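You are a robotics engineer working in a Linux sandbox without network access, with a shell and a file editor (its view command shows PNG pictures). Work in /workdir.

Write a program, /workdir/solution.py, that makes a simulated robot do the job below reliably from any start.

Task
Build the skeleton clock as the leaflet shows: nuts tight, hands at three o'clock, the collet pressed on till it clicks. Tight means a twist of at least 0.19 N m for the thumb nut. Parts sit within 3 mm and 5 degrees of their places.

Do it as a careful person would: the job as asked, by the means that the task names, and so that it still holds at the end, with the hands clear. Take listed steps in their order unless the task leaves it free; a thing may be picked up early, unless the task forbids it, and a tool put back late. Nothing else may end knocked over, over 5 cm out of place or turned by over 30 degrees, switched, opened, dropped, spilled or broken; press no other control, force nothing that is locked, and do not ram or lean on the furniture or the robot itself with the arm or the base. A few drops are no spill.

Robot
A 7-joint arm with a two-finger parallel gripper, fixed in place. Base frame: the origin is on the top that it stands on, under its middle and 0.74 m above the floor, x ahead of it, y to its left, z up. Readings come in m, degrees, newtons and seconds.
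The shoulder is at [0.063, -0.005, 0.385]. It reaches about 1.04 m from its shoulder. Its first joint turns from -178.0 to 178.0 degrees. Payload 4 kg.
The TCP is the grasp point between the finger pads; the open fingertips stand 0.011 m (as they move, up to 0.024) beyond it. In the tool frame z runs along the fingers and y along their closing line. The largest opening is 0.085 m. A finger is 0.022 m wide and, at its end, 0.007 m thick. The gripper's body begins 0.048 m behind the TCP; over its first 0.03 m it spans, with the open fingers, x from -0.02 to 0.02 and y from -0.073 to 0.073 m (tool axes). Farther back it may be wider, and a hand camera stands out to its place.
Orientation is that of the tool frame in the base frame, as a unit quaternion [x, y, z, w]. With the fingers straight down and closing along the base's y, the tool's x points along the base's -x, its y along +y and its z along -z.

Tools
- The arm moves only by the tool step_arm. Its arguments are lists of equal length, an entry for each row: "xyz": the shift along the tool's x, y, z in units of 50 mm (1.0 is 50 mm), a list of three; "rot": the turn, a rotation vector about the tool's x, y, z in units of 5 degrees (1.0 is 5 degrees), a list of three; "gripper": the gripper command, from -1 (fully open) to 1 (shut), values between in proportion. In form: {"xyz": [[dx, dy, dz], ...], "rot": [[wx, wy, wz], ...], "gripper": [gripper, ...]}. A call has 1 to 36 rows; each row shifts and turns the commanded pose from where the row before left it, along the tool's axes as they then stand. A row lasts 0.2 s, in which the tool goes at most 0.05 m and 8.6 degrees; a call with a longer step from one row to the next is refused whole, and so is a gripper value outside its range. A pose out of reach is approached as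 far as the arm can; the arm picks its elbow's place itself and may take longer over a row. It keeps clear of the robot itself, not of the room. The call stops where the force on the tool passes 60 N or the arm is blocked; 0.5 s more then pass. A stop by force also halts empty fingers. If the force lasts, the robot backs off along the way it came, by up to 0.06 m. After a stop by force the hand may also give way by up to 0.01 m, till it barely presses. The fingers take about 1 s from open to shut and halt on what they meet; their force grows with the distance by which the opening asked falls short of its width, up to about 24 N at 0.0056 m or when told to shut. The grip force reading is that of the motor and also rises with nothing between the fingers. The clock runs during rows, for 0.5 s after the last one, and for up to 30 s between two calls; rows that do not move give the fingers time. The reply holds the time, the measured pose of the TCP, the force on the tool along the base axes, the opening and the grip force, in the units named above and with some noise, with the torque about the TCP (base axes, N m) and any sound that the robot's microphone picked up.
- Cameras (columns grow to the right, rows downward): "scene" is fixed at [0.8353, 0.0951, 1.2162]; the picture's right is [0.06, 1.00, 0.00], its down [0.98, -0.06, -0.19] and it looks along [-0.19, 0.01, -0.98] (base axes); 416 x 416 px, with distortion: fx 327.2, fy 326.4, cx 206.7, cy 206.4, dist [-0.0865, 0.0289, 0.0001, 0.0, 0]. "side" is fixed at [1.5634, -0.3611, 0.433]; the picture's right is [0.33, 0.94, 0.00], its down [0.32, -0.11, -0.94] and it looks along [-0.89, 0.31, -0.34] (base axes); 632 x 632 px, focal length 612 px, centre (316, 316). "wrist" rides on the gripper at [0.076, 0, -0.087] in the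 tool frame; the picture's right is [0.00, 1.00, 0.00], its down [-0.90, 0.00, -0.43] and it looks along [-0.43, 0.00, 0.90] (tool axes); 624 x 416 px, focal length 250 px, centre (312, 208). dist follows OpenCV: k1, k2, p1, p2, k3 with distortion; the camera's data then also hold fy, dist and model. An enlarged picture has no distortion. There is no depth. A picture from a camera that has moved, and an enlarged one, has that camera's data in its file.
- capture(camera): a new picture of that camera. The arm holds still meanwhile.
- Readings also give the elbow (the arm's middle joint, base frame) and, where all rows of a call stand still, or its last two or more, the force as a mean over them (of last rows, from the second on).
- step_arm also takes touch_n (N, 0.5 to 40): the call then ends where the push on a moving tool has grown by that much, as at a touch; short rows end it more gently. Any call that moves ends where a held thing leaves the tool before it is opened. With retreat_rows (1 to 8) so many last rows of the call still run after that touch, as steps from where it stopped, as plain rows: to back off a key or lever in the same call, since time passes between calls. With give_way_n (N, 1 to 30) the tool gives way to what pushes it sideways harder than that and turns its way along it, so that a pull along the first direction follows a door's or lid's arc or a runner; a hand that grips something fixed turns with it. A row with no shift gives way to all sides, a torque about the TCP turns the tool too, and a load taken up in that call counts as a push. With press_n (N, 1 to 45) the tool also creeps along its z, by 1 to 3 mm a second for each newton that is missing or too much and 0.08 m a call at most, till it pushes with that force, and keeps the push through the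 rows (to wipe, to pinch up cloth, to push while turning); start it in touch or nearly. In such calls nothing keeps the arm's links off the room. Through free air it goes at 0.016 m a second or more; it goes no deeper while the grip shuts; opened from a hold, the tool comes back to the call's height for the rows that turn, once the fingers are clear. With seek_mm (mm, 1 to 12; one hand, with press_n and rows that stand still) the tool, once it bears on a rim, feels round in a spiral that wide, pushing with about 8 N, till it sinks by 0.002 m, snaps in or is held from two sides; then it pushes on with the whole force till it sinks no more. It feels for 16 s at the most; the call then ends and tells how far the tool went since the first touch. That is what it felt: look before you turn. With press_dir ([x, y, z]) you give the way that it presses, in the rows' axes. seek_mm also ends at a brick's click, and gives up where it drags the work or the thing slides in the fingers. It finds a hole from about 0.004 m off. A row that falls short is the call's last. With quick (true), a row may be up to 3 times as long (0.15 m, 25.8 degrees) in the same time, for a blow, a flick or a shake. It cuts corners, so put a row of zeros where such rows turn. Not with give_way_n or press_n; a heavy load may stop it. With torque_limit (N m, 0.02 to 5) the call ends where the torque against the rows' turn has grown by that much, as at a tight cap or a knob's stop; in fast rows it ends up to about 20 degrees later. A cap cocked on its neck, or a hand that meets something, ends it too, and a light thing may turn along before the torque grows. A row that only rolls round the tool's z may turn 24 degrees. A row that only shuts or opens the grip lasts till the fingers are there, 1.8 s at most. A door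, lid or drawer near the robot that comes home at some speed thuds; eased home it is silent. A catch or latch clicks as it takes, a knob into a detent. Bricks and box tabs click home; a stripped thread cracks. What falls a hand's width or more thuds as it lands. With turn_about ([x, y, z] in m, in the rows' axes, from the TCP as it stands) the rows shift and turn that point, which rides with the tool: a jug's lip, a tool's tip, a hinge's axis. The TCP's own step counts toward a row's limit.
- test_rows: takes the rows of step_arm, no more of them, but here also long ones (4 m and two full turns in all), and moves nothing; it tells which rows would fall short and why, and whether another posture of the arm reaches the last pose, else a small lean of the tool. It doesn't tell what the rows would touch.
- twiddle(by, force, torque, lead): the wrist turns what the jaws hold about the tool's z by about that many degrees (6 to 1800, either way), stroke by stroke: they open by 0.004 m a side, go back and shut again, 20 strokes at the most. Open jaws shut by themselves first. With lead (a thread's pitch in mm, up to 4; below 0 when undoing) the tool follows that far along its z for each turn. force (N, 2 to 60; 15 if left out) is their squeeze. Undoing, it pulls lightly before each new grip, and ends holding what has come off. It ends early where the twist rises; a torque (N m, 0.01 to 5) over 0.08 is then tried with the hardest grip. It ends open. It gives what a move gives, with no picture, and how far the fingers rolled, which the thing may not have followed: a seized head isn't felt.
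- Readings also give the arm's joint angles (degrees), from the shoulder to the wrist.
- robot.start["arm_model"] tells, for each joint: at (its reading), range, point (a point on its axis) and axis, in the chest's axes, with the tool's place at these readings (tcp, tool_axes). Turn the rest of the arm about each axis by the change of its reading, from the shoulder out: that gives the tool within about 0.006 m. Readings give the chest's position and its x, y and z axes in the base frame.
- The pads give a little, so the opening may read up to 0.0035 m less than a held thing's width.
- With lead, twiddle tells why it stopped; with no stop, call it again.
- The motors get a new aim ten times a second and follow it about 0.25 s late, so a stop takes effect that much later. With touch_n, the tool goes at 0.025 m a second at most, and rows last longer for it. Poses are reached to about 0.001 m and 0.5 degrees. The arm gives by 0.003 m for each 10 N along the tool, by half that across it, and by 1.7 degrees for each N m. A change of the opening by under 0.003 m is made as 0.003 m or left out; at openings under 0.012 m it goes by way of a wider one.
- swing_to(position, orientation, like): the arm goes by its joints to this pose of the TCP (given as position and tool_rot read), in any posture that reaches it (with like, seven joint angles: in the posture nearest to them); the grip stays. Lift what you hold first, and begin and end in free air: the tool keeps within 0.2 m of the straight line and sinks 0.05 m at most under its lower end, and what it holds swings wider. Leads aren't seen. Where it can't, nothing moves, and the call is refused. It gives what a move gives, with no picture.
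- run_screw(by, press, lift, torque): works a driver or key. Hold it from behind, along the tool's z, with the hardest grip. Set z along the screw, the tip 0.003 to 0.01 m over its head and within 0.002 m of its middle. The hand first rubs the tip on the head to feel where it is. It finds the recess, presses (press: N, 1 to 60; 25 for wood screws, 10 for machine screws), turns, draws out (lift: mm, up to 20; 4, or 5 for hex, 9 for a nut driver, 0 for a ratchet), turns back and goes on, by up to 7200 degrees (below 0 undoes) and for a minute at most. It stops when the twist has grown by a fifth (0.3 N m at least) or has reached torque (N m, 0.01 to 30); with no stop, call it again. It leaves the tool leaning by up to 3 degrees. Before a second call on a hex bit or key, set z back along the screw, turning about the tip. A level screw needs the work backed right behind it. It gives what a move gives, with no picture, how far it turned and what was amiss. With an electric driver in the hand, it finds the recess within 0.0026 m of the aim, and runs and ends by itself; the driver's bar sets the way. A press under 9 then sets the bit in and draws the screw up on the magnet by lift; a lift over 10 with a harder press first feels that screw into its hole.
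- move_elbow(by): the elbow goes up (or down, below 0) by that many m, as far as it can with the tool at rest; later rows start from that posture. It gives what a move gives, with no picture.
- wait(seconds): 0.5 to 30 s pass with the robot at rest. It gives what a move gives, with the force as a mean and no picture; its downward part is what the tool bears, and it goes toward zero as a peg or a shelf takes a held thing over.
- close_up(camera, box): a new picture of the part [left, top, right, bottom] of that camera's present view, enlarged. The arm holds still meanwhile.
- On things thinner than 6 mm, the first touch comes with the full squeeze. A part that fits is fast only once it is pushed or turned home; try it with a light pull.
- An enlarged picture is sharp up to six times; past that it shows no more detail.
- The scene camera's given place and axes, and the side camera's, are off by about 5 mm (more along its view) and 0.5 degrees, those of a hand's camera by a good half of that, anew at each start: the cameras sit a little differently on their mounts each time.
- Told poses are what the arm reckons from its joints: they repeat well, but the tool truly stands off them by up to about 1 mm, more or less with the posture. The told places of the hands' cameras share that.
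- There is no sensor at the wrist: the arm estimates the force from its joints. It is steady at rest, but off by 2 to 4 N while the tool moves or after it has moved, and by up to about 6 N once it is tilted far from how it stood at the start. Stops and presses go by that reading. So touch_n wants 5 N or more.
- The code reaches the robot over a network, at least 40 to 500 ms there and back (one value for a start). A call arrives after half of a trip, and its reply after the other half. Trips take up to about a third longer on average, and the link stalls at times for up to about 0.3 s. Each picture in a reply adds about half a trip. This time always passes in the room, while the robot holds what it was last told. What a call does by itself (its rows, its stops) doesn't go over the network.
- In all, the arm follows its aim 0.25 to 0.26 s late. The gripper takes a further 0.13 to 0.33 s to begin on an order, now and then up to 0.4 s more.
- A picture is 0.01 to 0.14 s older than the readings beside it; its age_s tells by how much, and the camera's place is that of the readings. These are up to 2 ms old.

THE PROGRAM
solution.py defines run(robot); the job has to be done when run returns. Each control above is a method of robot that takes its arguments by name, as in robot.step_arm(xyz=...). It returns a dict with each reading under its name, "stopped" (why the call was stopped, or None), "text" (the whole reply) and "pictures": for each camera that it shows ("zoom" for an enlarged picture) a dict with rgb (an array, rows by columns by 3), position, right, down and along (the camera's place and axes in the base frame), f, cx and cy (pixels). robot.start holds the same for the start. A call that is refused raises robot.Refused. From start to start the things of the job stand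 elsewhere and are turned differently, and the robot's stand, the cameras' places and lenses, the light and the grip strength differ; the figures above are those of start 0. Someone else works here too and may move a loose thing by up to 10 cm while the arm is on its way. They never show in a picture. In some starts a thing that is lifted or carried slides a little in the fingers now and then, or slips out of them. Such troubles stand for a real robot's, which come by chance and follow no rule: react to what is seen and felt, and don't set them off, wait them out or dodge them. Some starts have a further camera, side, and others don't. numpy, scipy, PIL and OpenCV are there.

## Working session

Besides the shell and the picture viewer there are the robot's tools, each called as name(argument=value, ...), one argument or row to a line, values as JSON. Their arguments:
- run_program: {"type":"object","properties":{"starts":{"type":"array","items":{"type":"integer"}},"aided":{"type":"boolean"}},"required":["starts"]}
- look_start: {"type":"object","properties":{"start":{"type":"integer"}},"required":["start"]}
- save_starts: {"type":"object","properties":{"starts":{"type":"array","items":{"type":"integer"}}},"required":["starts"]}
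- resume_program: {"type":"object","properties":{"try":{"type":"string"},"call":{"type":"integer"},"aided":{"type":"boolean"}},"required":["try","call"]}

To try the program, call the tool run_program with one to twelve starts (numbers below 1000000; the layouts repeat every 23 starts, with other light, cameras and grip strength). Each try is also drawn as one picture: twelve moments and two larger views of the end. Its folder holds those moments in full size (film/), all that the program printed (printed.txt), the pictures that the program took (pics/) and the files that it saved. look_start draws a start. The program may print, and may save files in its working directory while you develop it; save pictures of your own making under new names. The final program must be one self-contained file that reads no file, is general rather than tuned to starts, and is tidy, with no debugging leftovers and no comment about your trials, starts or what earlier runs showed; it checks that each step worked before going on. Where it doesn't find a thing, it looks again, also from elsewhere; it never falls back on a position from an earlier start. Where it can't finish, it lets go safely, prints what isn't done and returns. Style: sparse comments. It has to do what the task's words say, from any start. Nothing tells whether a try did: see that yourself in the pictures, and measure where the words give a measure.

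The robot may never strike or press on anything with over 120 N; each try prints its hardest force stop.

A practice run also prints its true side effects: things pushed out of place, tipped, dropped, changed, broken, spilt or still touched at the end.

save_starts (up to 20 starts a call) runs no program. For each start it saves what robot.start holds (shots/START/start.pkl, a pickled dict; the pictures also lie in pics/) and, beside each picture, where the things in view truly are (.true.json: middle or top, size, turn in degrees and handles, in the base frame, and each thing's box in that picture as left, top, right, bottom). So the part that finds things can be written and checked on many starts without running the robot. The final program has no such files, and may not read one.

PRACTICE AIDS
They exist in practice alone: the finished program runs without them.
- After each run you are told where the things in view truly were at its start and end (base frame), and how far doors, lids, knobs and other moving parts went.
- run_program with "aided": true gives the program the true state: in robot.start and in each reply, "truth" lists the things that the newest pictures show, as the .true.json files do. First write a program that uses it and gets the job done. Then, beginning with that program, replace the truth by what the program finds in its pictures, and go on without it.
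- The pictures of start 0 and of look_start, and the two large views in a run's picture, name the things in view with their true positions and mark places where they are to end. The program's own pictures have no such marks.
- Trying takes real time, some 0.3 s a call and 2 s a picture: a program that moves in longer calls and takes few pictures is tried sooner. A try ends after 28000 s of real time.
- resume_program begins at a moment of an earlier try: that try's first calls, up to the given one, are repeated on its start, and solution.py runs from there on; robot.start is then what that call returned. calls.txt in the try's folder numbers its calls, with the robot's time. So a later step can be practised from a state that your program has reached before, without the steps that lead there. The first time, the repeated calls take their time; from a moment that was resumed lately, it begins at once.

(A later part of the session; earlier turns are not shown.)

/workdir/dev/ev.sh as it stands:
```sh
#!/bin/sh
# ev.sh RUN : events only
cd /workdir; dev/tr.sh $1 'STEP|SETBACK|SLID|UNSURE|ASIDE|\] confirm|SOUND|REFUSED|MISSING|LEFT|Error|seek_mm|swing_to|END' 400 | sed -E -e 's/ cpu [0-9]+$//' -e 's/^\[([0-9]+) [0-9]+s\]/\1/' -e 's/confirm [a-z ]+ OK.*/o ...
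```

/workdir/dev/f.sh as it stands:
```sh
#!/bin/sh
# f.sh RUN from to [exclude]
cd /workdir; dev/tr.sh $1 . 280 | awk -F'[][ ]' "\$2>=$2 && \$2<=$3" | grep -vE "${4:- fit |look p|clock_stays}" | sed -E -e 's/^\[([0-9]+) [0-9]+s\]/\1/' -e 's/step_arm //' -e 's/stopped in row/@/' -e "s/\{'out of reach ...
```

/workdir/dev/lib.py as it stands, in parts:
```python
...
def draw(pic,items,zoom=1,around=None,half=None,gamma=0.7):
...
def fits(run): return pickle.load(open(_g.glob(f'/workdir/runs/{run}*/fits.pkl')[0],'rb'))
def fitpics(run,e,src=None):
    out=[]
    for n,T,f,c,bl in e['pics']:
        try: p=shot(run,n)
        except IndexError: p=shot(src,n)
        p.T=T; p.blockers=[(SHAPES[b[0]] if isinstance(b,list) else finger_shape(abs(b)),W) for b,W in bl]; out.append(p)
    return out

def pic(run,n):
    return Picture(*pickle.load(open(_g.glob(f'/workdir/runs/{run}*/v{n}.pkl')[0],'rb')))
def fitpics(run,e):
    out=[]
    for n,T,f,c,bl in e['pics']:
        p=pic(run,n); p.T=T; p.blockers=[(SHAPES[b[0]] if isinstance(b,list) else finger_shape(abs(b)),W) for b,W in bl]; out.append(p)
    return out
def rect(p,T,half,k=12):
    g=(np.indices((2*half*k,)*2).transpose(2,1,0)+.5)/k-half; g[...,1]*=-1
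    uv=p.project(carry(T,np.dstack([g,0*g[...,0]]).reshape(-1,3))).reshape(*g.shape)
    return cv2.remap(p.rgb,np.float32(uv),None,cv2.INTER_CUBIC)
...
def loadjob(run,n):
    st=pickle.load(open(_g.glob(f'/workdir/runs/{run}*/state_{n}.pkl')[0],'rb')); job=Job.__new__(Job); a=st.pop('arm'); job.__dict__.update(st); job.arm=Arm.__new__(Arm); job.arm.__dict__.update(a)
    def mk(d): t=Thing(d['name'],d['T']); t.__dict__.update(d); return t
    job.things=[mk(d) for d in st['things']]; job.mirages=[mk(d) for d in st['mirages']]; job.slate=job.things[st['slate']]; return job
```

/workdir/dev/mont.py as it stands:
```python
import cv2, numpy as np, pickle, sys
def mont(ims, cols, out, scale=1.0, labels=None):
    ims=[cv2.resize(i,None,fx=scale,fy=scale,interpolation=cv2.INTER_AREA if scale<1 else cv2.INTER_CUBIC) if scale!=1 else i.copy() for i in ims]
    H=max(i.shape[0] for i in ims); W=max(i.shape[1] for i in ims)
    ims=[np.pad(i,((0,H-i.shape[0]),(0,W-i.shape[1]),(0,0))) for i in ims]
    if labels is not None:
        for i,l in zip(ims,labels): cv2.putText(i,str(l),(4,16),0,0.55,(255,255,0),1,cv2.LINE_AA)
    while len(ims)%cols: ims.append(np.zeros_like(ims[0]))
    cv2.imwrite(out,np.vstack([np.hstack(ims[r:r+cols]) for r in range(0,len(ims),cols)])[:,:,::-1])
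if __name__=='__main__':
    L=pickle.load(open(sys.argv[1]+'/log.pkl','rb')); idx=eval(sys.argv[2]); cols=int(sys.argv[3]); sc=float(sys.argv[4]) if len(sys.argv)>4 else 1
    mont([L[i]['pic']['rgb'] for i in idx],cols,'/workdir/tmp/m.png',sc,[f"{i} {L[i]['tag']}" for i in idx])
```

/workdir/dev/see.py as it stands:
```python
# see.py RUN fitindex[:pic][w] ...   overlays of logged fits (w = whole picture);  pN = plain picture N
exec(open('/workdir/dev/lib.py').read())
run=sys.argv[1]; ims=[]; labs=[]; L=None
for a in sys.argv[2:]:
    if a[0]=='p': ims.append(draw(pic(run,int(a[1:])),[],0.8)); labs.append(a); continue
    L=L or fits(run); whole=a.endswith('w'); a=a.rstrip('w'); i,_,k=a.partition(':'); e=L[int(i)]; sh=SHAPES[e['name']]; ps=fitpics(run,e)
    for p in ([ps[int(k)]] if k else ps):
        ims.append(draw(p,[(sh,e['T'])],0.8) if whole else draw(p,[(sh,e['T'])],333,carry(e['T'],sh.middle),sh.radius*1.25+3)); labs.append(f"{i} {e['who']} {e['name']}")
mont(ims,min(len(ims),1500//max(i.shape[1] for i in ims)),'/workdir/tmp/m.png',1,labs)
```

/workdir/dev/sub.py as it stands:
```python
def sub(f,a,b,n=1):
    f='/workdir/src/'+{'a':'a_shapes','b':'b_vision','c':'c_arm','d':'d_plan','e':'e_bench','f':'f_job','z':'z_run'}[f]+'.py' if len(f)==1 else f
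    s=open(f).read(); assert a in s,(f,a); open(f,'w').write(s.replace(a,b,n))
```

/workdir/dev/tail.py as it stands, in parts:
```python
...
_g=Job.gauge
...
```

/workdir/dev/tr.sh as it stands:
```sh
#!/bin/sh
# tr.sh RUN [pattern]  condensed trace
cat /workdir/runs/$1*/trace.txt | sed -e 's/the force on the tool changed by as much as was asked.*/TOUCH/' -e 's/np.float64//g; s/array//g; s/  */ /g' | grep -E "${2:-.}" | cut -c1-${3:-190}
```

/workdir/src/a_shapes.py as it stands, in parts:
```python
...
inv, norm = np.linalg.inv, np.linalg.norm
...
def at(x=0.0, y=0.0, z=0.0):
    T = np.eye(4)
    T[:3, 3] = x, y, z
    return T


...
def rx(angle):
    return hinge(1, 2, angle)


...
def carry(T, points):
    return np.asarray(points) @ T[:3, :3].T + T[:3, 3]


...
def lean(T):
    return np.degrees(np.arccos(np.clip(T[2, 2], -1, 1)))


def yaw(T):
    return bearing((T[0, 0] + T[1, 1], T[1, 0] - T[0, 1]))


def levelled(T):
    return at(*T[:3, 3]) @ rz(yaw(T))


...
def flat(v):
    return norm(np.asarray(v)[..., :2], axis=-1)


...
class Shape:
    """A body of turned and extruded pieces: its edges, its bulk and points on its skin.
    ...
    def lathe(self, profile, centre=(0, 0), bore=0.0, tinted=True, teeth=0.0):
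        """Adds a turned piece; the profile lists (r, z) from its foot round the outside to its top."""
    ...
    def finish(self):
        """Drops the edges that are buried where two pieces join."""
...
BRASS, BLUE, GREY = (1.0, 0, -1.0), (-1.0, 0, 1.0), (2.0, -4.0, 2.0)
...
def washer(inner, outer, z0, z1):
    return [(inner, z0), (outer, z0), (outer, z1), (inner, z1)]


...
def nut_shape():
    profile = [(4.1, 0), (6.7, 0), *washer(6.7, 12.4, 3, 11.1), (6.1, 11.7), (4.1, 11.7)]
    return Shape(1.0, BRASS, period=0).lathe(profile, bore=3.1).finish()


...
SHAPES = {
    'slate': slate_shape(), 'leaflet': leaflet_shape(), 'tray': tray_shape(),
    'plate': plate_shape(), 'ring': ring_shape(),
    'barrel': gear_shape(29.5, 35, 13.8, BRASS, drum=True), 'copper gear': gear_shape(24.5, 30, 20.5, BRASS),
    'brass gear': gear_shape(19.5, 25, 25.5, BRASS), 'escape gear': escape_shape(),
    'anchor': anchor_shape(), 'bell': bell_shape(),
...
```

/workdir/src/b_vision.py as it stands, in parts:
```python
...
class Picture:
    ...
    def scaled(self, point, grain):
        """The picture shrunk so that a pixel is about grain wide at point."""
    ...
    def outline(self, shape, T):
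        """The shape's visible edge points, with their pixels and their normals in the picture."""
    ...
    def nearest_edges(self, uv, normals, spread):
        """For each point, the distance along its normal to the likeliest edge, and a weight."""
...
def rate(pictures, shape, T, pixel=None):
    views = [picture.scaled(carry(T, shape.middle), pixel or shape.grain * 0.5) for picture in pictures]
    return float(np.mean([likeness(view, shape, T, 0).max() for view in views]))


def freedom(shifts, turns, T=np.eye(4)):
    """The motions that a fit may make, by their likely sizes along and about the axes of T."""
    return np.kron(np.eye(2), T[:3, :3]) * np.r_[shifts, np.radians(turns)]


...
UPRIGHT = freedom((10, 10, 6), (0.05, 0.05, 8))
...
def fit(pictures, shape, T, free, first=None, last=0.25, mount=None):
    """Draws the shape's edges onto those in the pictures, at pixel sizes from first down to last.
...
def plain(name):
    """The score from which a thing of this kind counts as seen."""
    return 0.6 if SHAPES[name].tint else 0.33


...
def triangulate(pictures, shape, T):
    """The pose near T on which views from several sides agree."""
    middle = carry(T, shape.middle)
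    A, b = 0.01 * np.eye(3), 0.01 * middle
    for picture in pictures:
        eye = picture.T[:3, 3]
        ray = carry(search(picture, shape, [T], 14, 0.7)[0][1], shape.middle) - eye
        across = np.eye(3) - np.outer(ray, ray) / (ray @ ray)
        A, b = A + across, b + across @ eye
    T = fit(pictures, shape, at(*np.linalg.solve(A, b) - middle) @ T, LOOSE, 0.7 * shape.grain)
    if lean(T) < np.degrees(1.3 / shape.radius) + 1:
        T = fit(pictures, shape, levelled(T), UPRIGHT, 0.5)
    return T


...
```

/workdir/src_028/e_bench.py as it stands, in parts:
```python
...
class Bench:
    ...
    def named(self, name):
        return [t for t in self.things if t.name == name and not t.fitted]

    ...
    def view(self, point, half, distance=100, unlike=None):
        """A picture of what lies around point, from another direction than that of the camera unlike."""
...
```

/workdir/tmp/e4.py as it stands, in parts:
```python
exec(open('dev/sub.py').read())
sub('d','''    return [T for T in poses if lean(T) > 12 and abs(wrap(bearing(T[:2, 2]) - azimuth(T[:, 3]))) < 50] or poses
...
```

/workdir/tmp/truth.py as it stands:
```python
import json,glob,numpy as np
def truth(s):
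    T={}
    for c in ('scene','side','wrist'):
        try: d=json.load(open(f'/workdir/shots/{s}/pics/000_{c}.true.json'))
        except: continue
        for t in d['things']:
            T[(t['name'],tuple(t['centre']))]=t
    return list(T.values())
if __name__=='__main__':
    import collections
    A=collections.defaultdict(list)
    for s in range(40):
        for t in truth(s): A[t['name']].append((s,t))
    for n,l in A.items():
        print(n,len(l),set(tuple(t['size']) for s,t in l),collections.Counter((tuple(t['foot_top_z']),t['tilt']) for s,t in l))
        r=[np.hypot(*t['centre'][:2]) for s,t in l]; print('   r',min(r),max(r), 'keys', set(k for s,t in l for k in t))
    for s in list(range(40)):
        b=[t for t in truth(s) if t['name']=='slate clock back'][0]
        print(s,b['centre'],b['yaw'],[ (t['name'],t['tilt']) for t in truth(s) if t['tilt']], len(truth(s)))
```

```bash
cd /workdir; cat > tmp/q2.py <<'E'
exec(open('/workdir/dev/lib.py').read())
def mk(pitch):
    profile=[(3.1,1),(4.1, 0),(6.1,0),(6.7, 0.6), *washer(6.7, 12.4, 3, 11.1), (6.1, 11.7), (4.1, 11.7),(3.1,10.7)]
    return Shape(1.0, BRASS, period=0,pitch=pitch).lathe(profile, bore=3.1).finish()
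sh=mk(1.0)
def alt(T): return T@at(z=14.1)@rx(180)
def snug(ps,sh,T,spread,px=0.2,rmax=99):
    w=[]
    for p in ps:
        v=p.scaled(T[:3,3],px); X,uv,n=v.outline(sh,T); k=flat(carry(inv(T),X))<rmax; w.append(v.nearest_edges(uv[k],n[k],spread)[1].mean())
    return np.mean(w)
ims=[]
for run in ('028_start56','028_start59','028_start30','028_start70'):
  for i,e in enumerate(fits(run)):
    if e['name']=='nut' and e['who']=='triangulate' and lean(e['T'])<0.5 and len(e['pics'])==2:
        ps=fitpics(run,e); out=[]
        if rate(ps,sh,e['T'])<0.55 or i in(632,633): continue
        for T in (e['T'],alt(e['T'])):
            T=fit(ps,sh,T,UPRIGHT,0.5); z=carry(T,sh.cloud[:,:3])[:,2].min()
            out.append(np.array([z,rate(ps,sh,T,0.2),snug(ps,sh,T,0.7),snug(ps,sh,T,1),snug(ps,sh,T,0.7,rmax=8)]))
            if i in (576,608): ims.append(draw(ps[1],[(sh,T)],370,carry(T,sh.middle),17))
        print(run[-2:],i,'%.1f %.1f'%(out[0][0],out[1][0]),(out[0]-out[1])[1:],'FLIPPED' if run[-2:]=='56' and i in(554,576,639) else '')
mont(ims,4,'/workdir/tmp/m.png',1,['']*4)
E
python3 tmp/q2.py
```

```text
56 404 8.4 10.4 [0.11 0.11 0.12 0.25] 
56 410 8.6 10.6 [0.1  0.11 0.11 0.24] 
56 427 8.5 10.5 [0.1  0.12 0.12 0.25] 
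56 432 8.6 10.5 [0.09 0.07 0.08 0.16] 
56 526 9.0 11.1 [0.06 0.11 0.11 0.21] 
56 532 9.0 11.1 [0.06 0.11 0.11 0.21] 
56 554 6.4 9.2 [-0.06 -0.11 -0.12 -0.18] FLIPPED
56 559 9.3 11.3 [0.1  0.12 0.12 0.27] 
56 576 -3.2 -0.2 [-0.05 -0.1  -0.11 -0.21] FLIPPED
56 639 64.7 67.4 [-0.02 -0.09 -0.09 -0.18] FLIPPED
59 608 7.7 9.6 [0.07 0.1  0.11 0.19] 
59 625 8.8 10.7 [0.08 0.13 0.13 0.23] 
59 642 8.7 10.5 [0.08 0.11 0.12 0.19] 
30 431 9.2 11.2 [0.09 0.13 0.14 0.24] 
30 448 0.7 2.9 [0.1  0.13 0.13 0.24] 
70 472 8.3 10.1 [0.08 0.11 0.12 0.21] 
70 490 -0.8 1.2 [0.1  0.11 0.12 0.21] 
70 507 8.5 10.4 [0.1  0.13 0.13 0.22] 
70 525 -0.3 1.8 [0.11 0.13 0.13 0.23] 
70 583 67.8 69.7 [0.03 0.08 0.07 0.16] 
```

View /workdir/tmp/m.png

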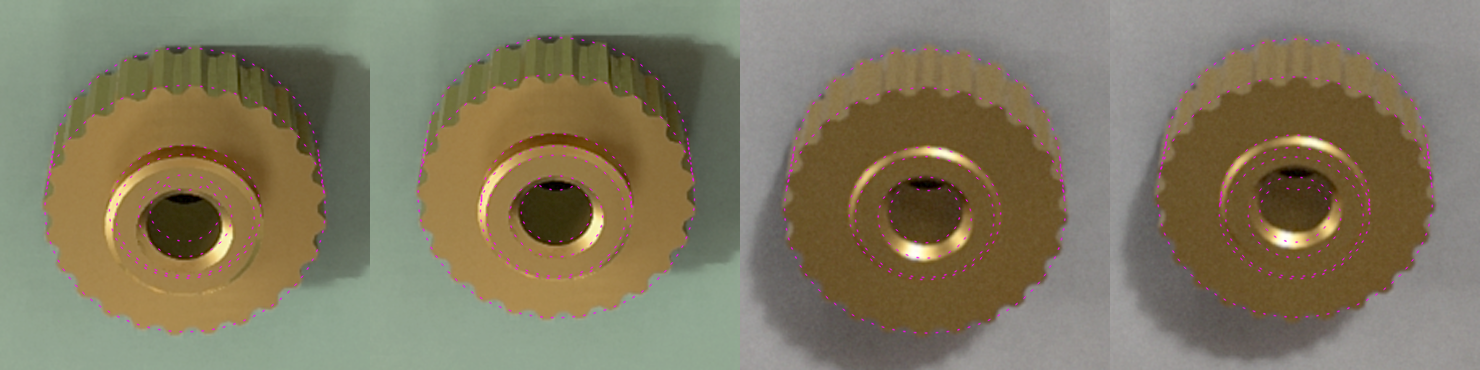

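```bash
cd /workdir; cat > tmp/e1.py <<'E'
exec(open('dev/sub.py').read())
sub('a',"""    profile = [(4.1, 0), (6.7, 0), *washer(6.7, 12.4, 3, 11.1), (6.1, 11.7), (4.1, 11.7)]
    return Shape(1.0, BRASS, period=0).lathe(profile, bore=3.1).finish()""","""    profile = [(3.1, 1), (4.1, 0), (6.1, 0), (6.7, 0.6), *washer(6.7, 12.4, 3, 11.1), (6.1, 11.7), (4.1, 11.7), (3.1, 10.7)]
    return Shape(1.0, BRASS, period=0, pitch=1.0).lathe(profile, bore=3.1).finish()""")
sub('b',"""def freedom(shifts""","""def sharpness(pictures, shape, T):
    \"\"\"How closely the shape's edges lie on those in the pictures.\"\"\"
    views = [picture.scaled(T[:3, 3], 0.2) for picture in pictures]
    return np.concatenate([view.nearest_edges(*view.outline(shape, T)[1:], 0.9)[1] for view in views]).mean()


def freedom(shifts""")
sub('b',"""    if lean(T) < np.degrees(1.3 / shape.radius) + 1:
        T = fit(pictures, shape, levelled(T), UPRIGHT, 0.5)
    return T
""","""    for over in (np.eye(4), rx(180)):
        if lean(T @ over) < np.degrees(1.3 / shape.radius) + 1:
            T = fit(pictures, shape, levelled(T @ over) @ over, UPRIGHT, 0.5)
    if shape is SHAPES['nut']:
        T = max(T, fit(pictures, shape, T @ at(z=14.1) @ rx(180), UPRIGHT, 0.5), key=partial(sharpness, pictures, shape))
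    return T
""")
E
python3 tmp/e1.py;  dev/f.sh 028_start56 442 492 ' fit |look p|clock_stays|^[0-9]+ 3 \[|STEP' 150; cat > tmp/q2.py <<'E'
exec(open('/workdir/dev/lib.py').read())
run='028_start56'; L=fits(run); ims=[];labs=[]
for i,e in enumerate(L):
    if e['who']=='triangulate' and len(e['pics'])==3 and e['pics'][0][0]>440 and e['pics'][0][0]<495 and e['name']=='nut':
        for p in fitpics(run,e): ims.append(draw(p,[(SHAPES['nut'],e['T'])],240,carry(e['T'],SHAPES['nut'].middle),30)); labs.append('%d %d'%(i,lean(e['T'])))
mont(ims[:18],6,'/workdir/tmp/m.png',1,labs)
E
python3 tmp/q2.py
```

```text
442 overview p442
442 discover 3s leaflet:1.27 
442 discover 0s MISSING ['nut', 'hour hand']
442 discover 2s fallen nut:0.84/71@239,-391 MISSING ['hour hand']
443 33 [ 271.7 -309.7 126.5] F [0.3 0.3 1.2] w 60.3 [-44 37 16 120 -22 26 41] 
445 9 [ 162.3 -398.9 121.8] F [0.4 0.2 0.6] w 60.3 [-61 41 21 114 -27 31 38] 
446 identified 2s nut [ 233. -374.8 6.8] lean 99 0.92 2
446 SETBACK no way to take the nut
447 6 [ 152.8 -400.7 110.9] F [ 0.9 -0.9 0.9] w 60.3 [-63 42 20 114 -28 29 39] 
449 10 [ 307. -330.6 105. ] F [ 0.2 -0.1 0.8] w 60.3 [-38 43 22 114 -32 28 18] 
450 identified 4s nut [ 226.4 -383.2 13.1] lean 97 0.78 2
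450 grasp 6.4s cost 109.2 [-66.1 424.1 33.5 23.8 0. -0. ] -> [-75.5 621.1 34.1 -0. 0. -0. ] hold at [ 0. -0. -3.] ASIDE
451 10 [ 230.2 -387.3 74.6] F [1.7 0.5 1.1] w 45.2 [-58 47 12 112 -23 24 45] 
452 grasp 1.4s cost 105.3 [-66. 423.8 34.3 23.5 0. -0. ] -> [-75.5 621.1 32.6 -0. -0. -0. ] hold at [-0. 0. -4.5] ASIDE
453 3 [ 232.4 -386. 57.6] F [0. 0. 1.1] w 31.2 [-58 49 11 112 -23 22 45] 
454 6 T [ 232.3 -386.2 44.1] F [0.5 1.2 1.9] w 31.2 [-59 51 10 112 -24 20 46] @ 5: TOUCH
455 1 [ 232.5 -386.5 57.3] F [ 0.7 -0.3 0.4] w 31.2 [-59 49 11 112 -23 21 45] 
455 SETBACK the fingers met something beside the nut
456 9 [ 269. -308.4 118.9] F [0.9 0. 0. ] w 60.3 [-47 37 13 121 -20 23 40] 
458 9 [ 161.5 -399.1 114.6] F [-1. -0.6 0.6] w 60.3 [-63 41 18 114 -26 29 36] 
459 identified 2s nut [ 230. -379.5 12.6] lean 98 0.92 2
459 grasp 7.4s cost 126.2 [-65.5 421.1 36. -65.6 0. -0. ] -> [-75.5 623.3 37. -90. 0. -7.8] hold at [-0. 0. -0.5] ASIDE
460 17 [ 234.2 -382.3 73.5] F [ 0.1 -0.5 0.1] w 33.2 [-43 50 33 113 -51 32 -19] 
461 grasp 7.0s cost 125.7 [-65.9 421.8 34.1 -65.8 0. -0. ] -> [-75.5 622.5 37. -90. 0. -5.8] hold at [ 0. 0. -0.5] ASIDE
462 4 [ 231.8 -384.7 52.7] F [0.6 0.4 1.7] w 20.4 [-46 53 30 113 -54 30 -17] 
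463 5 T [ 232.1 -384.4 34.1] F [1.1 0. 0.8] w 20.4 [-47 55 28 112 -56 27 -15] 
464 1 [ 233. -385.4 34.3] F [ 2.1 -1.7 0.4] w 8.0 [-47 55 28 112 -56 28 -16] 
465 3 [ 232. -383.5 56.6] F [ 1.4 -0.2 -5.1] w 8.0 [-45 52 31 113 -53 30 -18] 
466 move_elbow 0 {'by': 0.2} [ 231.8 -384. 55.9] F [ 1.4 -1. -4.7] w 8.0 [-53 50 18 112 -36 24 -32] OOR 'row 1'}
467 13 [ 216.2 -601. 71.3] F [-1.4 0.5 -2.3] w 8.0 [-63 70 34 56 -34 69 -71] 
468 gauged nut [0.6 0.8 2.1] [-1.6 -7.3 1.9] 0.87 SLID 
469 3 [ 220.5 -601.5 63.5] F [ 0.7 -0.2 -1.5] w 8.4 [-57 71 37 59 -32 64 -74] 
470 3 [ 220.1 -601.8 64.6] F [ 1.2 0.3 -2.4] w 8.0 [-57 70 37 59 -31 64 -74] 
471 3 [ 219. -601. 63.9] F [ 0.8 1.4 -2.4] w 8.0 [-57 70 38 59 -32 64 -74] 
472 16 T [ 218.6 -601.7 42.4] F [-0.8 -0.1 -3.6] w 8.0 [-57 72 37 59 -32 62 -74] @ 8: TOUCH
473 11 T [ 218.6 -601.5 41.8] F [ 0.4 0.9 -1.5] w 8.0 [-57 72 37 59 -32 62 -75] @ 3: TOUCH
473 release at [-592.3 -25.5 16.8]
474 1 [ 219.3 -602.2 41.7] F [-0.3 0.5 0.3] w 19.6 [-57 73 37 58 -32 62 -74] 
475 5 [ 224.3 -602.9 77.2] F [ 1.7 0.5 -0.3] w 19.6 [-56 70 38 58 -31 66 -75] 
476 move_elbow 0 {'by': 0.2} [ 224.3 -603.1 76.8] F [0.5 0.2 0.4] w 19.6 [-66 66 12 57 -4 62 -89] OOR 'row 1'}
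477 15 [ 136.8 -562.4 120.4] F [ 0.3 -0.9 0.9] w 59.6 [-86 53 -7 79 7 48 -29] 
479 10 [ 303.5 -605.9 115.6] F [0.4 0.5 1.5] w 59.6 [-70 64 -6 55 6 62 -41] 
480 identified 3s nut [ 211.7 -594.1 12.6] lean 91 0.73 2
480 grasp 1.7s cost 100.7 [-75.6 620.2 32.3 3.1 0. -0. ] -> [-75.5 621.1 32.3 -0. 0. -0. ] hold at [-0. 0. -4.5] ASIDE
481 12 [ 213.2 -600.3 73.5] F [0.7 0.3 0.9] w 44.8 [-81 63 -12 66 14 52 -6] 
482 grasp 1.6s cost 100.0 [-75.6 620.2 33.5 3. 0. -0. ] -> [-75.5 621.1 32.3 -0. 0. -0. ] hold at [-0. -0. -4.5] ASIDE
483 3 [ 213. -600.7 56.5] F [0.3 0.1 0.3] w 31.6 [-81 65 -12 66 14 50 -6] 
484 3 [ 213.9 -600. 56.7] F [0.4 0.8 0.5] w 31.6 [-81 65 -12 66 14 50 -6] 
485 6 T [ 213.2 -599.6 44. ] F [-0.6 0.2 2.8] w 31.6 [-81 66 -12 66 14 49 -5] @ 5: TOUCH
486 1 [ 213.5 -600. 56.3] F [ 0.2 -0.1 1.2] w 31.6 [-81 65 -12 65 14 51 -5] 
486 SETBACK the fingers met something beside the nut
487 9 [ 292.1 -564.2 118.4] F [0.3 0.3 1.6] w 60.8 [-73 58 -10 68 11 55 -14] 
489 10 [ 123.8 -607.8 113.8] F [-0.2 -0.5 1.8] w 60.8 [-90 59 -12 68 12 55 0] 
490 identified 3s nut [ 224.7 -599.1 -0.2] lean 73 0.95 2
490 grasp 1.7s cost 35.1 [-74.7 598.4 13.2 2.3 55. -0. ] -> [-72.4 586. 25.9 -0. -17.6 -0. ] hold at [-0. 0. -4.5] ASIDE
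491 14 [ 207.9 -547.4 34.3] F [-0.2 -0.4 0.6] w 44.8 [-77 72 0 124 4 -71 1] 
492 SETBACK the views of the nut disagree
```

View /workdir/tmp/m.png

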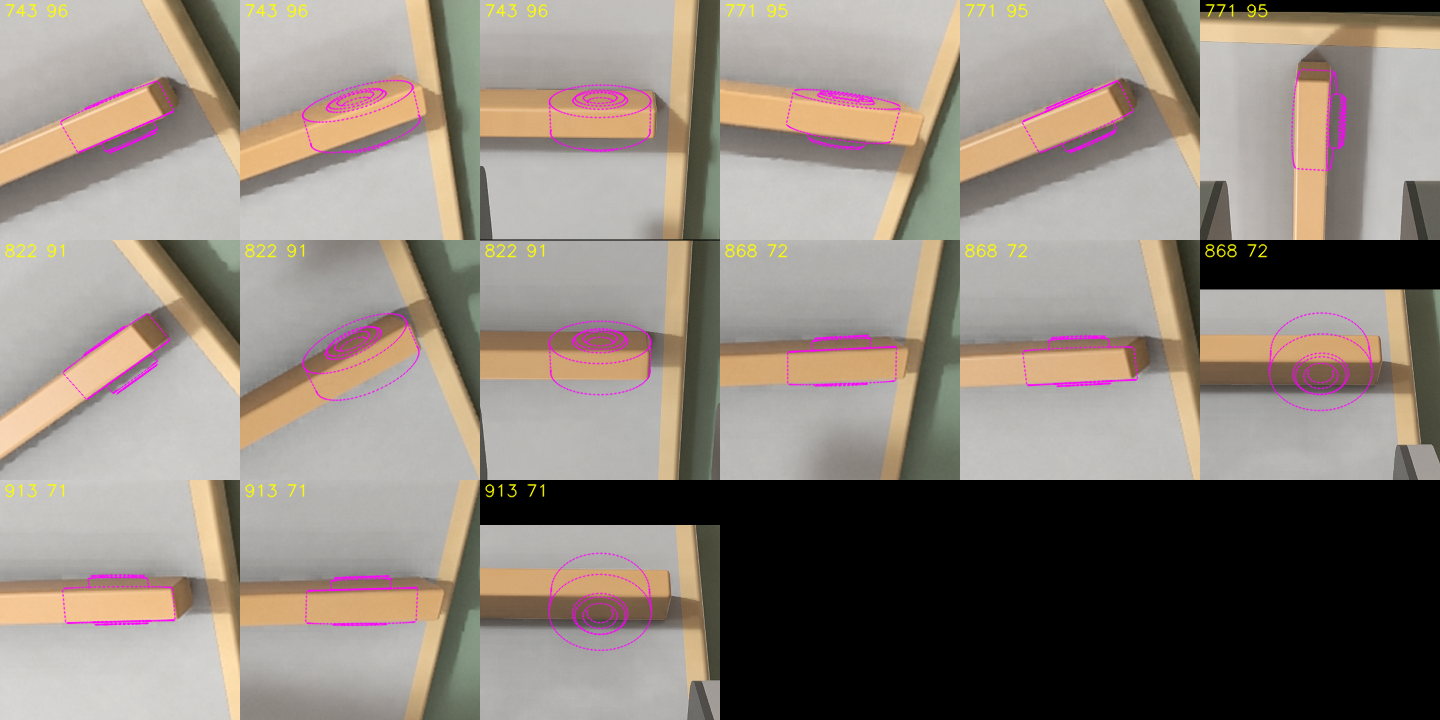

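```bash
cd /workdir; cat > tmp/q2.py <<'E'
exec(open('/workdir/dev/lib.py').read())
ims=[];labs=[]
for run,n in (('028_start56',442),('028_start44',None),('028_start70',None)):
    L=fits(run); e=[e for e in L if e['name']=='plate' and e['who']=='triangulate'][-1]; T=e['T']
    sts=sorted(int(f.split('_')[-1][:-4]) for f in _g.glob(f'runs/{run}*/state_*.pkl')); job=loadjob(run,sts[5])
    tr=min(job.named('tray'),key=lambda t:norm(t.middle-T[:3,3])); print('plate in tray',(inv(tr.T)@T)[:3,3],yaw(inv(tr.T)@T))
    ov=[int(l.split('p')[-1]) for l in open(_g.glob(f'runs/{run}*/trace.txt')[0]) if 'overview p' in l]
    if n is None: n=[k for k in ov if k>e['pics'][0][0]]; n=n[0] if n else None
    if n:
        p=pic(run,n); p.T=job.drift@p.T; im=rect(p,T,125,2)
        for k in range(-120,121,20): cv2.line(im,(250+2*k,0),(250+2*k,8),(255,0,0)); cv2.line(im,(0,250+2*k),(8,250+2*k),(255,0,0))
        ims.append(im); labs.append(run)
mont(ims,3,'/workdir/tmp/m.png',1,labs)
from collections import defaultdict
D=defaultdict(list)
for run in ('028_start56','028_start59','028_start30','028_start70','028_start44','028_start37','028_start26','028_start28'):
    L=fits(run); last={}
    for i,e in enumerate(L):
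        if e['who']=='triangulate' and len(e['pics'])>=2:
            ps=fitpics(run,e); r=min(rate([p],SHAPES[e['name']],e['T']) for p in ps)/plain(e['name'])
            k=(e['name'],e['pics'][-1][0])
            if r>0.8 and (k not in last or r>last[k][0]): last[k]=(r,sharpness(ps,SHAPES[e['name']],e['T']),lean(e['T']),i)
    for (nm,n),(r,s,l,i) in last.items(): D[nm].append((s,r,l,run[-2:],i))
for nm,v in D.items():
    v.sort(); print(nm,len(v),'median %.2f'%np.median([x[0] for x in v]),' '.join('%.2f/%.1f/%d(%s#%d)'%x for x in v[:12 if nm in('nut','collet') else 3]))
E
python3 tmp/q2.py
```

```text
plate in tray [-57.31  40.47  20.22] 0.12776063663436177
plate in tray [-58.32  40.58  20.4 ] 0.0651700976358793
plate in tray [-58.18  39.22  20.05] 0.07343122072087259
pillar 34 median 0.65 0.53/1.7/0(59#256) 0.56/1.6/0(37#224) 0.58/1.6/0(30#207)
barrel 8 median 0.71 0.65/1.7/0(26#281) 0.66/1.5/0(37#280) 0.67/1.5/0(30#281)
copper gear 23 median 0.66 0.62/1.5/41(59#407) 0.63/1.5/0(26#514) 0.64/1.5/0(26#342)
brass gear 7 median 0.71 0.60/1.3/0(59#423) 0.61/1.4/0(30#317) 0.61/1.6/0(37#314)
escape gear 13 median 0.57 0.31/1.3/98(28#798) 0.39/1.2/140(28#1083) 0.49/1.8/0(70#404)
anchor 9 median 0.62 0.41/1.3/88(37#444) 0.49/1.2/87(37#441) 0.56/1.5/90(37#492)
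plate 5 median 0.71 0.67/1.7/0(59#553) 0.67/1.7/0(30#375) 0.71/1.7/0(70#439)
bell 9 median 0.54 0.25/0.9/123(28#1745) 0.42/1.9/10(28#1335) 0.51/2.1/0(59#591)
nut 55 median 0.51 0.23/1.1/105(44#1141) 0.23/1.0/84(56#814) 0.26/1.1/104(44#1130) 0.27/1.1/96(56#743) 0.29/1.1/77(44#990) 0.29/1.2/76(44#1084) 0.29/0.9/91(56#822) 0.30/1.1/73(44#1187) 0.31/1.1/75(44#731) 0.31/0.9/72(44#951) 0.31/1.1/95(56#771) 0.33/0.8/93(44#1001)
collet 25 median 0.42 0.30/0.9/111(44#1135) 0.30/1.1/72(56#1004) 0.31/0.9/8(56#820) 0.34/1.1/19(70#708) 0.34/1.1/103(56#907) 0.35/0.9/85(56#737) 0.36/1.5/18(70#874) 0.39/1.2/106(56#862) 0.39/1.2/117(70#706) 0.39/1.0/29(59#308) 0.40/1.3/105(56#955) 0.41/1.6/17(70#942)
ring 3 median 0.75 0.70/1.9/0(30#497) 0.75/2.0/0(59#674) 0.77/2.0/0(70#599)
hour hand 8 median 0.36 0.29/1.1/9(59#719) 0.30/0.9/117(37#1210) 0.32/1.1/8(59#716)
minute hand 15 median 0.38 0.28/0.8/68(37#813) 0.31/1.0/100(37#943) 0.32/1.0/2(59#717)
```

View /workdir/tmp/m.png

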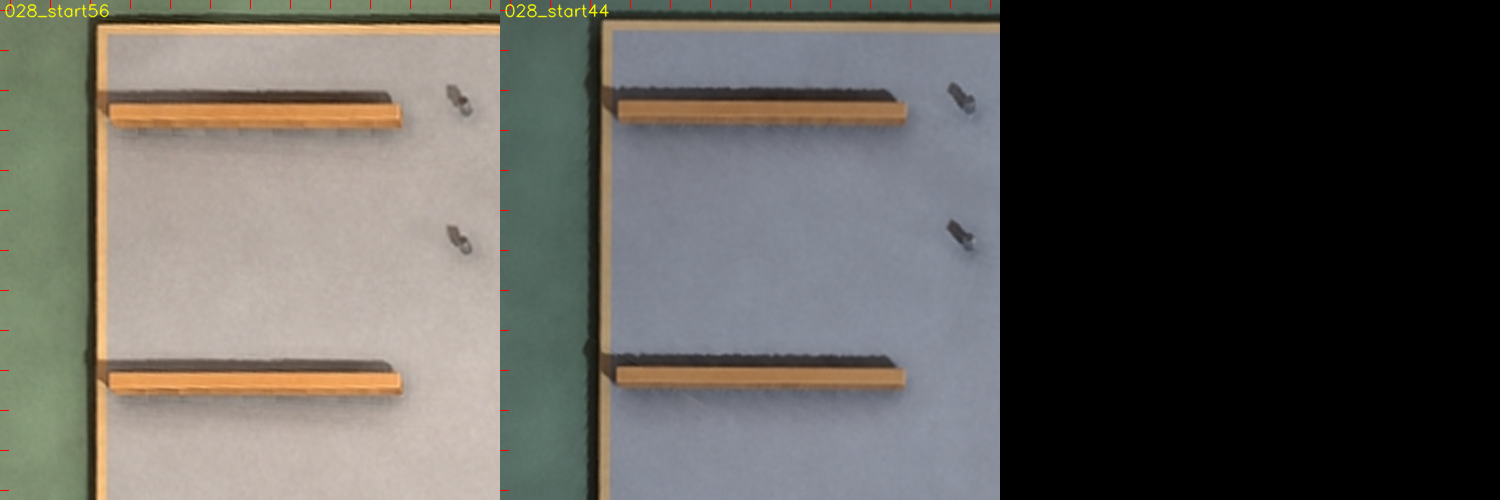

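```bash
cd /workdir; dev/ev.sh 028_start44 50;  dev/ev.sh 028_start70 50; dev/tr.sh 028_start44 'twiddle|move_elbow|swing|STEP nut|did not get' 175 | sed -E "s/\{'by': ([0-9.]+)[^}]*\}/\1/; s/F \[[^]]*\]//" | head -40
```

```text
pil pil pil pil bar 130 copper gear;152 confirm copper gear NOT [ 0.5 -1.9 3.2] yaw -2;152 copper gear;185 confirm copper gear NOT [ 0.3 -1.6 3.2] yaw -3;185 copper gear;215 confirm copper gear NOT [ 0.6 -1.7 3.2] yaw -3;215 copper gear;245 confirm copper gear NOT [ 0.7 -1.6 3.2] yaw -3;cop bra 298 escape gear;311 !escape gear slipped out;esc anc pla bel nut 414 nut;420 swing_to 0 {'position': [0.5543484260876487, - ok;444 nut;452 !arm did not get there;458 swing_to 0 {'position': [0.5813625557363598, -;460 MISSING ['nut'] ok;489 nut;496 swing_to 0 {'position': [0.5177939535960294, -;506 MISSING ['nut'];510 ASIDE;516 !fingers met something beside the nut;516 nut;520 !no way to take the nut;520 nut;524 !nut is not where it was;531 ASIDE;536 !fingers met something beside the nut;536 nut;540 ASIDE;557 !nut slipped out;557 nut;564 ASIDE;572 !fingers met something beside the nut;572 nut;576 ASIDE;582 !fingers met something beside the nut;582 nut;586 !no way to take the nut;586 nut;590 ASIDE;598 !fingers met something beside the nut;598 nut;602 ASIDE;613 gauged nut [0.1 0.3 0.5] [ 6.5 -8.4 0.8] 0.72 ;618 !no rest for the nut here;618 nut held;626 !no rest for the nut here;631 !no rest for the nut here;636 !no rest for the nut here;638 gauged nut [-1.8 0.1 8.5] [ -0.3 -20.4 -0.1] 0;642 !nut slipped out;644 END cpu 383 mem 378;
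0 pillar;11 MISSING ['collet'] ok;pil pil pil bar cop bra 163 escape gear;167 ASIDE;182 escape gear;195 gauged escape gear [-0.8 0.1 1.3] [-0.1 0.9 -0 ok;anc pla bel nut nut nut 339 nut;346 swing_to 0 {'position': [0.5974086723174474, -;373 confirm nut NOT [ 0.6 -0. 3.5] yaw -51.6 lean ;373 nut;380 !arm did not get there;380 nut;386 swing_to 0 {'position': [0.5817191062111233, - ok;412 ring;418 swing_to 0 {'position': [0.5999567406900472, 0 ok;hou min 479 collet;484 ASIDE;503 collet;525 SEEK;526 !collet did not go down;526 collet held;541 gauged collet [-0.9 0.3 -5.1] [ 0.2 -20.4 0. ];549 collet;568 SEEK;569 !collet did not go down;569 collet held;591 SEEK;592 !collet did not go down;592 collet held;606 gauged collet [ 1.1 -0. -4.1] [ 0.2 -23.5 0.1];610 collet;633 SEEK;634 !collet did not go down;634 collet held;655 collet;672 gauged collet [0.2 0.6 1. ] [ -0.1 -18.6 -0.1];676 SEEK;677 !collet did not go down;677 collet held;701 END cpu 431 mem 381;
[16 54s] move_elbow 0 0.2 [ 553.3 -144.4 205.4]  w 85.1 [-10 39 10 89 -8 52 -62] {'out of reach, approached as far as the arm can': 'row 1'}
[194 429s] move_elbow 0 0.2 [ 518.3 -184.8 204.9]  w 19.2 [-31 38 -14 93 11 50 59] {'out of reach, approached as far as the arm can': 'row 1'}
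[391 862s] STEP nut cpu 245
[407 960s] twiddle 0 1800 [ 459.5 -166.1 97.9]  w 37.6 [ 10 55 52 111 -61 48 -159] {'fingers rolled': 940.0, '
[408 962s] move_elbow 0 0.2 [ 459.7 -166.2 98. ]  w 37.6 [ -3 47 30 110 -42 34 -175] {'out of reach, approached as far as the arm can': 'row 1'}
[409 1022s] twiddle 0 1800 [ 459.2 -165.9 96.5]  w 37.6 [ 9 53 49 112 -60 45 -160] {'fingers rolled': 720.0, 
[410 1024s] move_elbow 0 0.2 [ 459.4 -166. 96.7]  w 37.6 [ -1 47 32 111 -45 34 -173] {'out of reach, approached as far as the arm can': 'row 1'}
[411 1090s] twiddle 0 1800 [ 459.3 -165.6 95.6]  w 36.8 [ 0 48 34 112 -48 35 -118] the twist at the wrist ro
[412 1098s] twiddle 0 45 [ 459.4 -166.1 95.6]  w 37.6 [ 8 52 46 112 -58 42 -154] {'fingers rolled': 45.0, '
[414 1100s] STEP nut cpu 255
[415 1102s] move_elbow 0 0.2 [ 458.5 -165.9 129.5]  w 37.6 [ -2 42 30 111 -35 35 -174] {'out of reach, approached as far as the arm can': 'row 1'}
[417 1106s] move_elbow 0 0.2 [ 463.5 -177.1 129.5]  w 60.8 [ 20 91 104 110 -87 103 -175] {'out of reach, approached as far as the arm can': 'row 1'}
[419 1109s] move_elbow 0 0.2 [ 461.5 -177.9 319.7]  w 60.8 [ 17 75 122 97 -70 117 -175] {'out of reach, approached as far as the arm can': 'row 1'}
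[420 1119s] swing_to 0 {'position': [0.5543484260876487, -0.21730079066737093, 0.38], 'like': [-23.72885529723315, 35, 0, 60, 0, 85, 0], 'orientation': [0.9786368193335209, -0
[437 1217s] twiddle 0 1800 [534.2 -77.3 98.3]  w 37.6 [ 21 57 51 101 -56 52 -165] {'fingers rolled': 940.0, 
[438 1218s] move_elbow 0 0.2 [534.2 -77.2 98.4]  w 37.6 [ 14 52 38 101 -46 44 -173] {'out of reach, approached as far as the arm can': 'row 1'}
[439 1278s] twiddle 0 1800 [533.9 -77.3 96.4]  w 37.6 [ 19 56 48 101 -55 49 -166] {'fingers rolled': 720.0, '
[440 1280s] move_elbow 0 0.2 [534.1 -77.3 96.6]  w 37.6 [ 13 52 37 101 -45 43 -173] {'out of reach, approached as far as the arm can': 'row 1'}
[441 1343s] twiddle 0 1800 [533.2 -77.1 96.5]  w 37.6 [ 10 50 31 102 -40 39 -111] the twist at the wrist ro
[442 1350s] twiddle 0 45 [533.7 -77. 96.4]  w 37.6 [ 16 54 42 102 -50 45 -148] {'fingers rolled': 45.0, 'stro
[444 1352s] STEP nut cpu 264
[445 1355s] move_elbow 0 0.2 [533.6 -77.5 130.5]  w 37.6 [ 3 44 20 101 -23 38 -170] {'out of reach, approached as far as the arm can': 'row 1'}
[448 1361s] move_elbow 0 0.2 [ 546.1 -126.5 150.5]  w 60.8 [ 25 87 103 96 -86 102 -175] {'out of reach, approached as far as the arm can': 'row 1'}
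[450 1364s] move_elbow 0 0.2 [ 544.5 -127.3 293.6]  w 60.8 [ 22 79 118 88 -79 117 -176] {'out of reach, approached as far as the arm can': 'row 1'}
[452 1366s] SETBACK the arm did not get there
[453 1367s] move_elbow 0 0.2 [ 542.4 -128.1 293.1]  w 60.8 [ 22 79 118 88 -79 117 -175] {'out of reach, approached as far as the arm can': 'row 1'}
[455 1369s] move_elbow 0 0.2 [ 541.7 -129.4 293.2]  w 60.8 [ 22 79 118 89 -79 117 -176] {'out of reach, approached as far as the arm can': 'row 1'}
[457 1371s] move_elbow 0 0.2 [ 539.8 -129.8 311.3]  w 60.5 [ 22 77 119 87 -78 118 -175] {'out of reach, approached as far as the arm can': 'row 1'}
[458 1381s] swing_to 0 {'position': [0.5813625557363598, -0.1406452469017387, 0.38], 'like': [-15.097012146065838, 35, 0, 60, 0, 85, 0], 'orientation': [0.9913340038368986, -0
[482 1486s] twiddle 0 1800 [ 590.4 -275.6 98.1]  w 37.6 [ -7 64 44 73 -46 61 -156] {'fingers rolled': 910.0, '
[483 1488s] move_elbow 0 0.2 [ 590.6 -275.8 98.5]  w 37.6 [ -18 59 19 72 -21 53 -171] {'out of reach, approached as far as the arm can': 'row 1'}
[484 1549s] twiddle 0 1800 [ 589.3 -275.4 96.4]  w 37.6 [ -8 63 41 74 -43 58 -157] {'fingers rolled': 720.0, '
[485 1551s] move_elbow 0 0.2 [ 590.3 -275.3 97.6]  w 37.6 [ -17 59 22 73 -24 53 -169] {'out of reach, approached as far as the arm can': 'row 1'}
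[486 1614s] twiddle 0 1800 [ 589.9 -274.9 95.6]  w 37.6 [ -14 60 28 74 -30 54 -121] the twist at the wrist r
[487 1622s] twiddle 0 45 [ 589.9 -275.3 95.4]  w 37.6 [ -9 62 39 74 -42 58 -158] {'fingers rolled': 45.0, 's
[489 1624s] STEP nut cpu 272
[490 1627s] move_elbow 0 0.2 [ 589.4 -275.6 130.4]  w 37.6 [ -17 56 22 73 -23 55 -170] {'out of reach, approached as far as the arm can': 'row 1'}
[493 1633s] move_elbow 0 0.2 [ 518.1 -286. 447.7]  w 37.6 [ -2 56 104 57 -66 117 -176] {'out of reach, approached as far as the arm can': 'row 1'}
[495 1635s] move_elbow 0 0.2 [ 517.1 -286.1 446.5]  w 37.6 [ -2 56 104 58 -66 117 -176] {'out of reach, approached as far as the arm can': 'row 1'}
[496 1645s] swing_to 0 {'position': [0.5177939535960294, -0.28639953919466504, 0.38], 'like': [-32.030425004044154, 35, 0, 60, 0, 85, 0], 'orientation': [0.9611884780659274, -
```

```bash
cd /workdir; dev/f.sh 028_start70 479 549 ' fit [^t]|fit tri.*(pillar|nut)|look p|clock_stays|^[0-9]+ 3 \[|STEP|^[0-9]+ 1[0-9] \[' 165 | grep -v 'fit tri' | sed -E 's/ F \[[^]]*\]//'; python3 dev/see.py 028_start70 p505 p507 p509 p517 p519 p541 2>&1 | tail -1; ls runs/028_start70*/v5[0-4]*.pkl | sed 's/.*v//' | tr '\n' ' '
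```

```text
479 confirm minute hand OK [-0.5 0.7 0.8] yaw 0.0 lean 0.4
480 move_elbow 0 {'by': 0.2} [512.9 -41.9 144.8] w 20.8 [ 16 56 15 80 9 70 -141] OOR 'row 1'}
481 21 [ 519.9 -284.6 109.9] w 60.0 [-46 54 -25 85 28 46 -30] 
483 10 [ 411.7 -412. 106. ] w 60.0 [-64 55 -26 85 29 47 -13] 
484 identified 2s collet [ 479.8 -357.8 13.3] lean 179 1.14 2
484 grasp 7.8s cost 67.4 [-40.4 557.4 28.9 0. -25. -0. ] -> [-64.4 492.3 18.7 0. 50.4 -0. ] hold at [ 3. -0. -4.5] ASIDE
485 10 [ 494.4 -370.7 61.2] w 34.0 [-43 80 -10 34 9 92 -3] 
486 grasp 7.0s cost 67.7 [-40.5 557.4 28.5 0. -25. -0. ] -> [-64.4 492.2 18.6 0. 50.8 -0. ] hold at [ 3. -0. -4.5] ASIDE
487 3 [ 488.3 -365.9 43.3] w 20.8 [-43 80 -10 37 10 89 -4] 
488 3 [ 488.5 -366. 43.6] w 20.8 [-43 80 -10 37 10 89 -4] 
489 3 [ 489.2 -366.2 44. ] w 20.8 [-43 80 -10 37 10 89 -3] 
490 3 [ 489.2 -366.2 44. ] w 20.8 [-43 80 -10 37 10 89 -3] 
491 5 T [ 483.3 -361.2 28.9] w 20.8 [-44 80 -10 40 9 86 -4] 
492 3 [ 483.4 -361.2 29.1] w 20.8 [-44 79 -10 41 10 85 -4] 
493 3 [ 483.6 -361.1 28.1] w 20.8 [-43 80 -10 40 10 86 -4] 
494 1 [ 483.5 -361.1 29.1] w 13.7 [-43 80 -10 40 10 86 -4] 
495 3 [ 482.9 -360.7 50.2] w 13.7 [-43 78 -10 41 10 87 -4] 
496 17 [ 271.9 -442.8 52.7] w 13.7 [-59 70 7 137 2 -78 -7] 
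497 gauged collet [-0.6 0. 0.6] [ 0.1 -0.2 -0.1] 1.10 
498 3 [ 271.4 -442.4 43.8] w 13.7 [-58 72 7 137 1 -79 -8] 
499 3 [ 271.9 -443.1 44.8] w 13.7 [-58 72 7 137 1 -79 -8] 
500 16 T [ 271.5 -443.5 22.9] w 13.7 [-58 76 7 135 0 -81 -8] @ 8: TOUCH
501 11 T [ 271.6 -444. 22.9] w 13.7 [-58 76 7 134 0 -81 -8] @ 3: TOUCH
501 release at [448.5 68.5 13.5]
502 1 [ 271.7 -444. 22.9] w 20.8 [-58 76 7 134 0 -81 -8] 
503 5 [ 260.4 -419.2 44.6] w 20.8 [-58 75 7 141 0 -87 -8] 
504 13 [ 350.4 -411.8 114.3] w 60.0 [-54 47 0 94 0 39 -10] 
506 10 [ 199.8 -483.6 111. ] w 60.0 [-75 48 -1 94 2 38 9] 
507 identified 2s collet [ 277.6 -460.7 -1.5] lean 20 0.83 2
507 grasp 1.9s cost 13.0 [-64.1 509. 24.6 -85.8 10. -0. ] -> [ -7.8 445.4 124.6 1.8 -10.5 0. ] hold at [-0. -0. -4.5] 
508 19 [ 287.9 -453.5 60.5] w 34.0 [-40 57 28 95 -25 35 -72] 
509 grasp 2.2s cost 11.2 [-64.1 509.5 25. -85.7 10. -0. ] -> [ -7.8 445.1 124.7 1.9 -9.6 0. ] hold at [-0. -0. -4.5] 
510 3 [ 285. -456.4 42.4] w 20.8 [-41 59 28 94 -25 33 -72] 
511 3 [ 284.9 -456.2 41.4] w 20.8 [-41 59 27 94 -25 33 -72] 
512 5 T [ 282.1 -457.5 25.3] w 20.8 [-42 61 27 94 -26 31 -71] 
513 3 [ 282.1 -457.5 25.4] w 20.8 [-42 61 27 94 -26 31 -71] 
514 1 [ 281.5 -458.1 25.3] w 13.9 [-42 61 27 94 -26 31 -71] 
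515 3 [ 282.5 -457.9 47.3] w 13.9 [-41 58 28 94 -25 34 -71] 
516 35 [500.4 -59.7 155.6] w 13.9 [-14 43 -10 95 8 52 -5] 
517 gauged collet [-0.1 -0.1 -0.1] [ 0.1 0.1 -0. ] 0.62 
518 6 [500.5 -60.2 139.9] w 13.9 [-14 45 -9 95 8 50 -5] 
519 gauged collet [ 0.2 -0.1 0.7] [-0.1 0.8 0.1] 0.73 
520 3 [500.7 -60.2 136.9] w 13.9 [-13 46 -9 94 8 52 -5] 
521 3 [500.7 -60.2 137. ] w 13.9 [-13 46 -9 94 8 52 -5] 
522 3 [501.5 -60.6 138.3] w 13.9 [-14 46 -9 94 8 51 -5] 
523 6 T [501. -60.1 133.4] w 13.9 [-14 46 -9 94 8 51 -5] @ 4: TOUCH
524 5 T [501.3 -60.2 133.4] w 13.9 [-14 46 -9 94 8 51 -5] @ 3: TOUCH
525 4 {'press_n': 8, 'seek_mm': 4, 'press_dir': [0.18190644439662287, 0.006445897996666949, 0.9832947146639175]} [510. -59.2 121.3] w 13.7 [-13 48 
526 3 [510.3 -59.3 142. ] w 13.7 [-13 46 -9 93 8 52 -5] 
526 SETBACK the collet did not go down
527 10 [ 469.3 -170.6 204.3] w 13.7 [-29 33 -8 103 6 44 7] 
529 16 [511. -44. 204.6] w 13.7 [ 1 33 10 102 -8 45 -62] 
531 15 [447.9 -65.7 190.9] w 13.7 [-15 24 -6 128 11 14 -11] 
533 15 [ 500.8 -106.7 204.7] w 13.7 [-34 38 -32 101 26 49 46] 
535 move_elbow 0 {'by': 0.2} [ 500.7 -106.8 204.7] w 13.7 [-20 34 -10 101 8 46 61] OOR 'row 1'}
536 16 [502.9 26.8 204.3] w 13.7 [ 8 32 7 104 -6 44 -7] 
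538 8 [520.6 -78. 208. ] w 13.7 [-5 42 8 86 -5 65 4] 
539 seating [-0.2 3.1 0.2] [ 0.3 -3.3 -0.7] drift [-1.7 7.7]
540 7 [501. -60.7 155.8] w 13.7 [-4 43 6 94 -5 53 6] 
541 gauged collet [-0.9 0.3 -5.1] [ 0.2 -20.4 0. ] 0.65 SLID 
542 13 [ 583.5 -233.9 57.8] w 13.7 [-21 55 6 91 -12 24 10] 
543 gauged collet [-0. -0. 0.2] [0.4 0.3 0.1] 0.74 
544 3 [ 582.8 -234.9 46.8] w 13.7 [-20 57 7 91 -12 24 10] 
545 3 [ 582.8 -234.9 47.8] w 13.7 [-20 56 7 91 -12 24 9] 
546 16 T [ 583.5 -235.1 24.6] w 13.7 [-20 59 6 90 -12 22 10] @ 8: TOUCH
547 10 T [ 583.7 -235.1 24.6] w 13.7 [-20 59 6 90 -12 22 10] @ 3: TOUCH
547 release at [ 85.7 177.1 3. ]
548 1 [ 583. -235.4 24.8] w 21.1 [-21 59 6 90 -12 22 10] 
549 6 [ 577.5 -232.2 64.5] w 21.1 [-20 54 7 92 -12 25 9] 
505.pkl 507.pkl 509.pkl 517.pkl 519.pkl 528.pkl 530.pkl 532.pkl 534.pkl 537.pkl 539.pkl 54.pkl 541.pkl 543.pkl 
```

```bash
cd /workdir; cat > tmp/q2.py <<'E'
exec(open('/workdir/dev/lib.py').read())
run='028_start70'; L=fits(run); ims=[];labs=[]; sh=SHAPES['collet']
best={}
for i,e in enumerate(L):
    n=e['pics'][-1][0]
    if e['name']=='collet' and n in (509,497,517,519,541,553,555) and e['who'] in('triangulate','gauge'):
        ps=fitpics(run,e); r=rate(ps,sh,e['T'])
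        if r>best.get(n,(0,))[0]: best[n]=(r,i,ps,e['T'])
for n,(r,i,ps,T) in best.items():
    for p in ps: ims.append(draw(p,[(sh,T)],245,carry(T,sh.middle),15)); labs.append('%d %d %.2f %.2f'%(n,lean(T),r,sharpness([p],sh,T)))
mont(ims[:12],6,'/workdir/tmp/m.png',1,labs)
E
python3 tmp/q2.py
```

```text
(no output)
```

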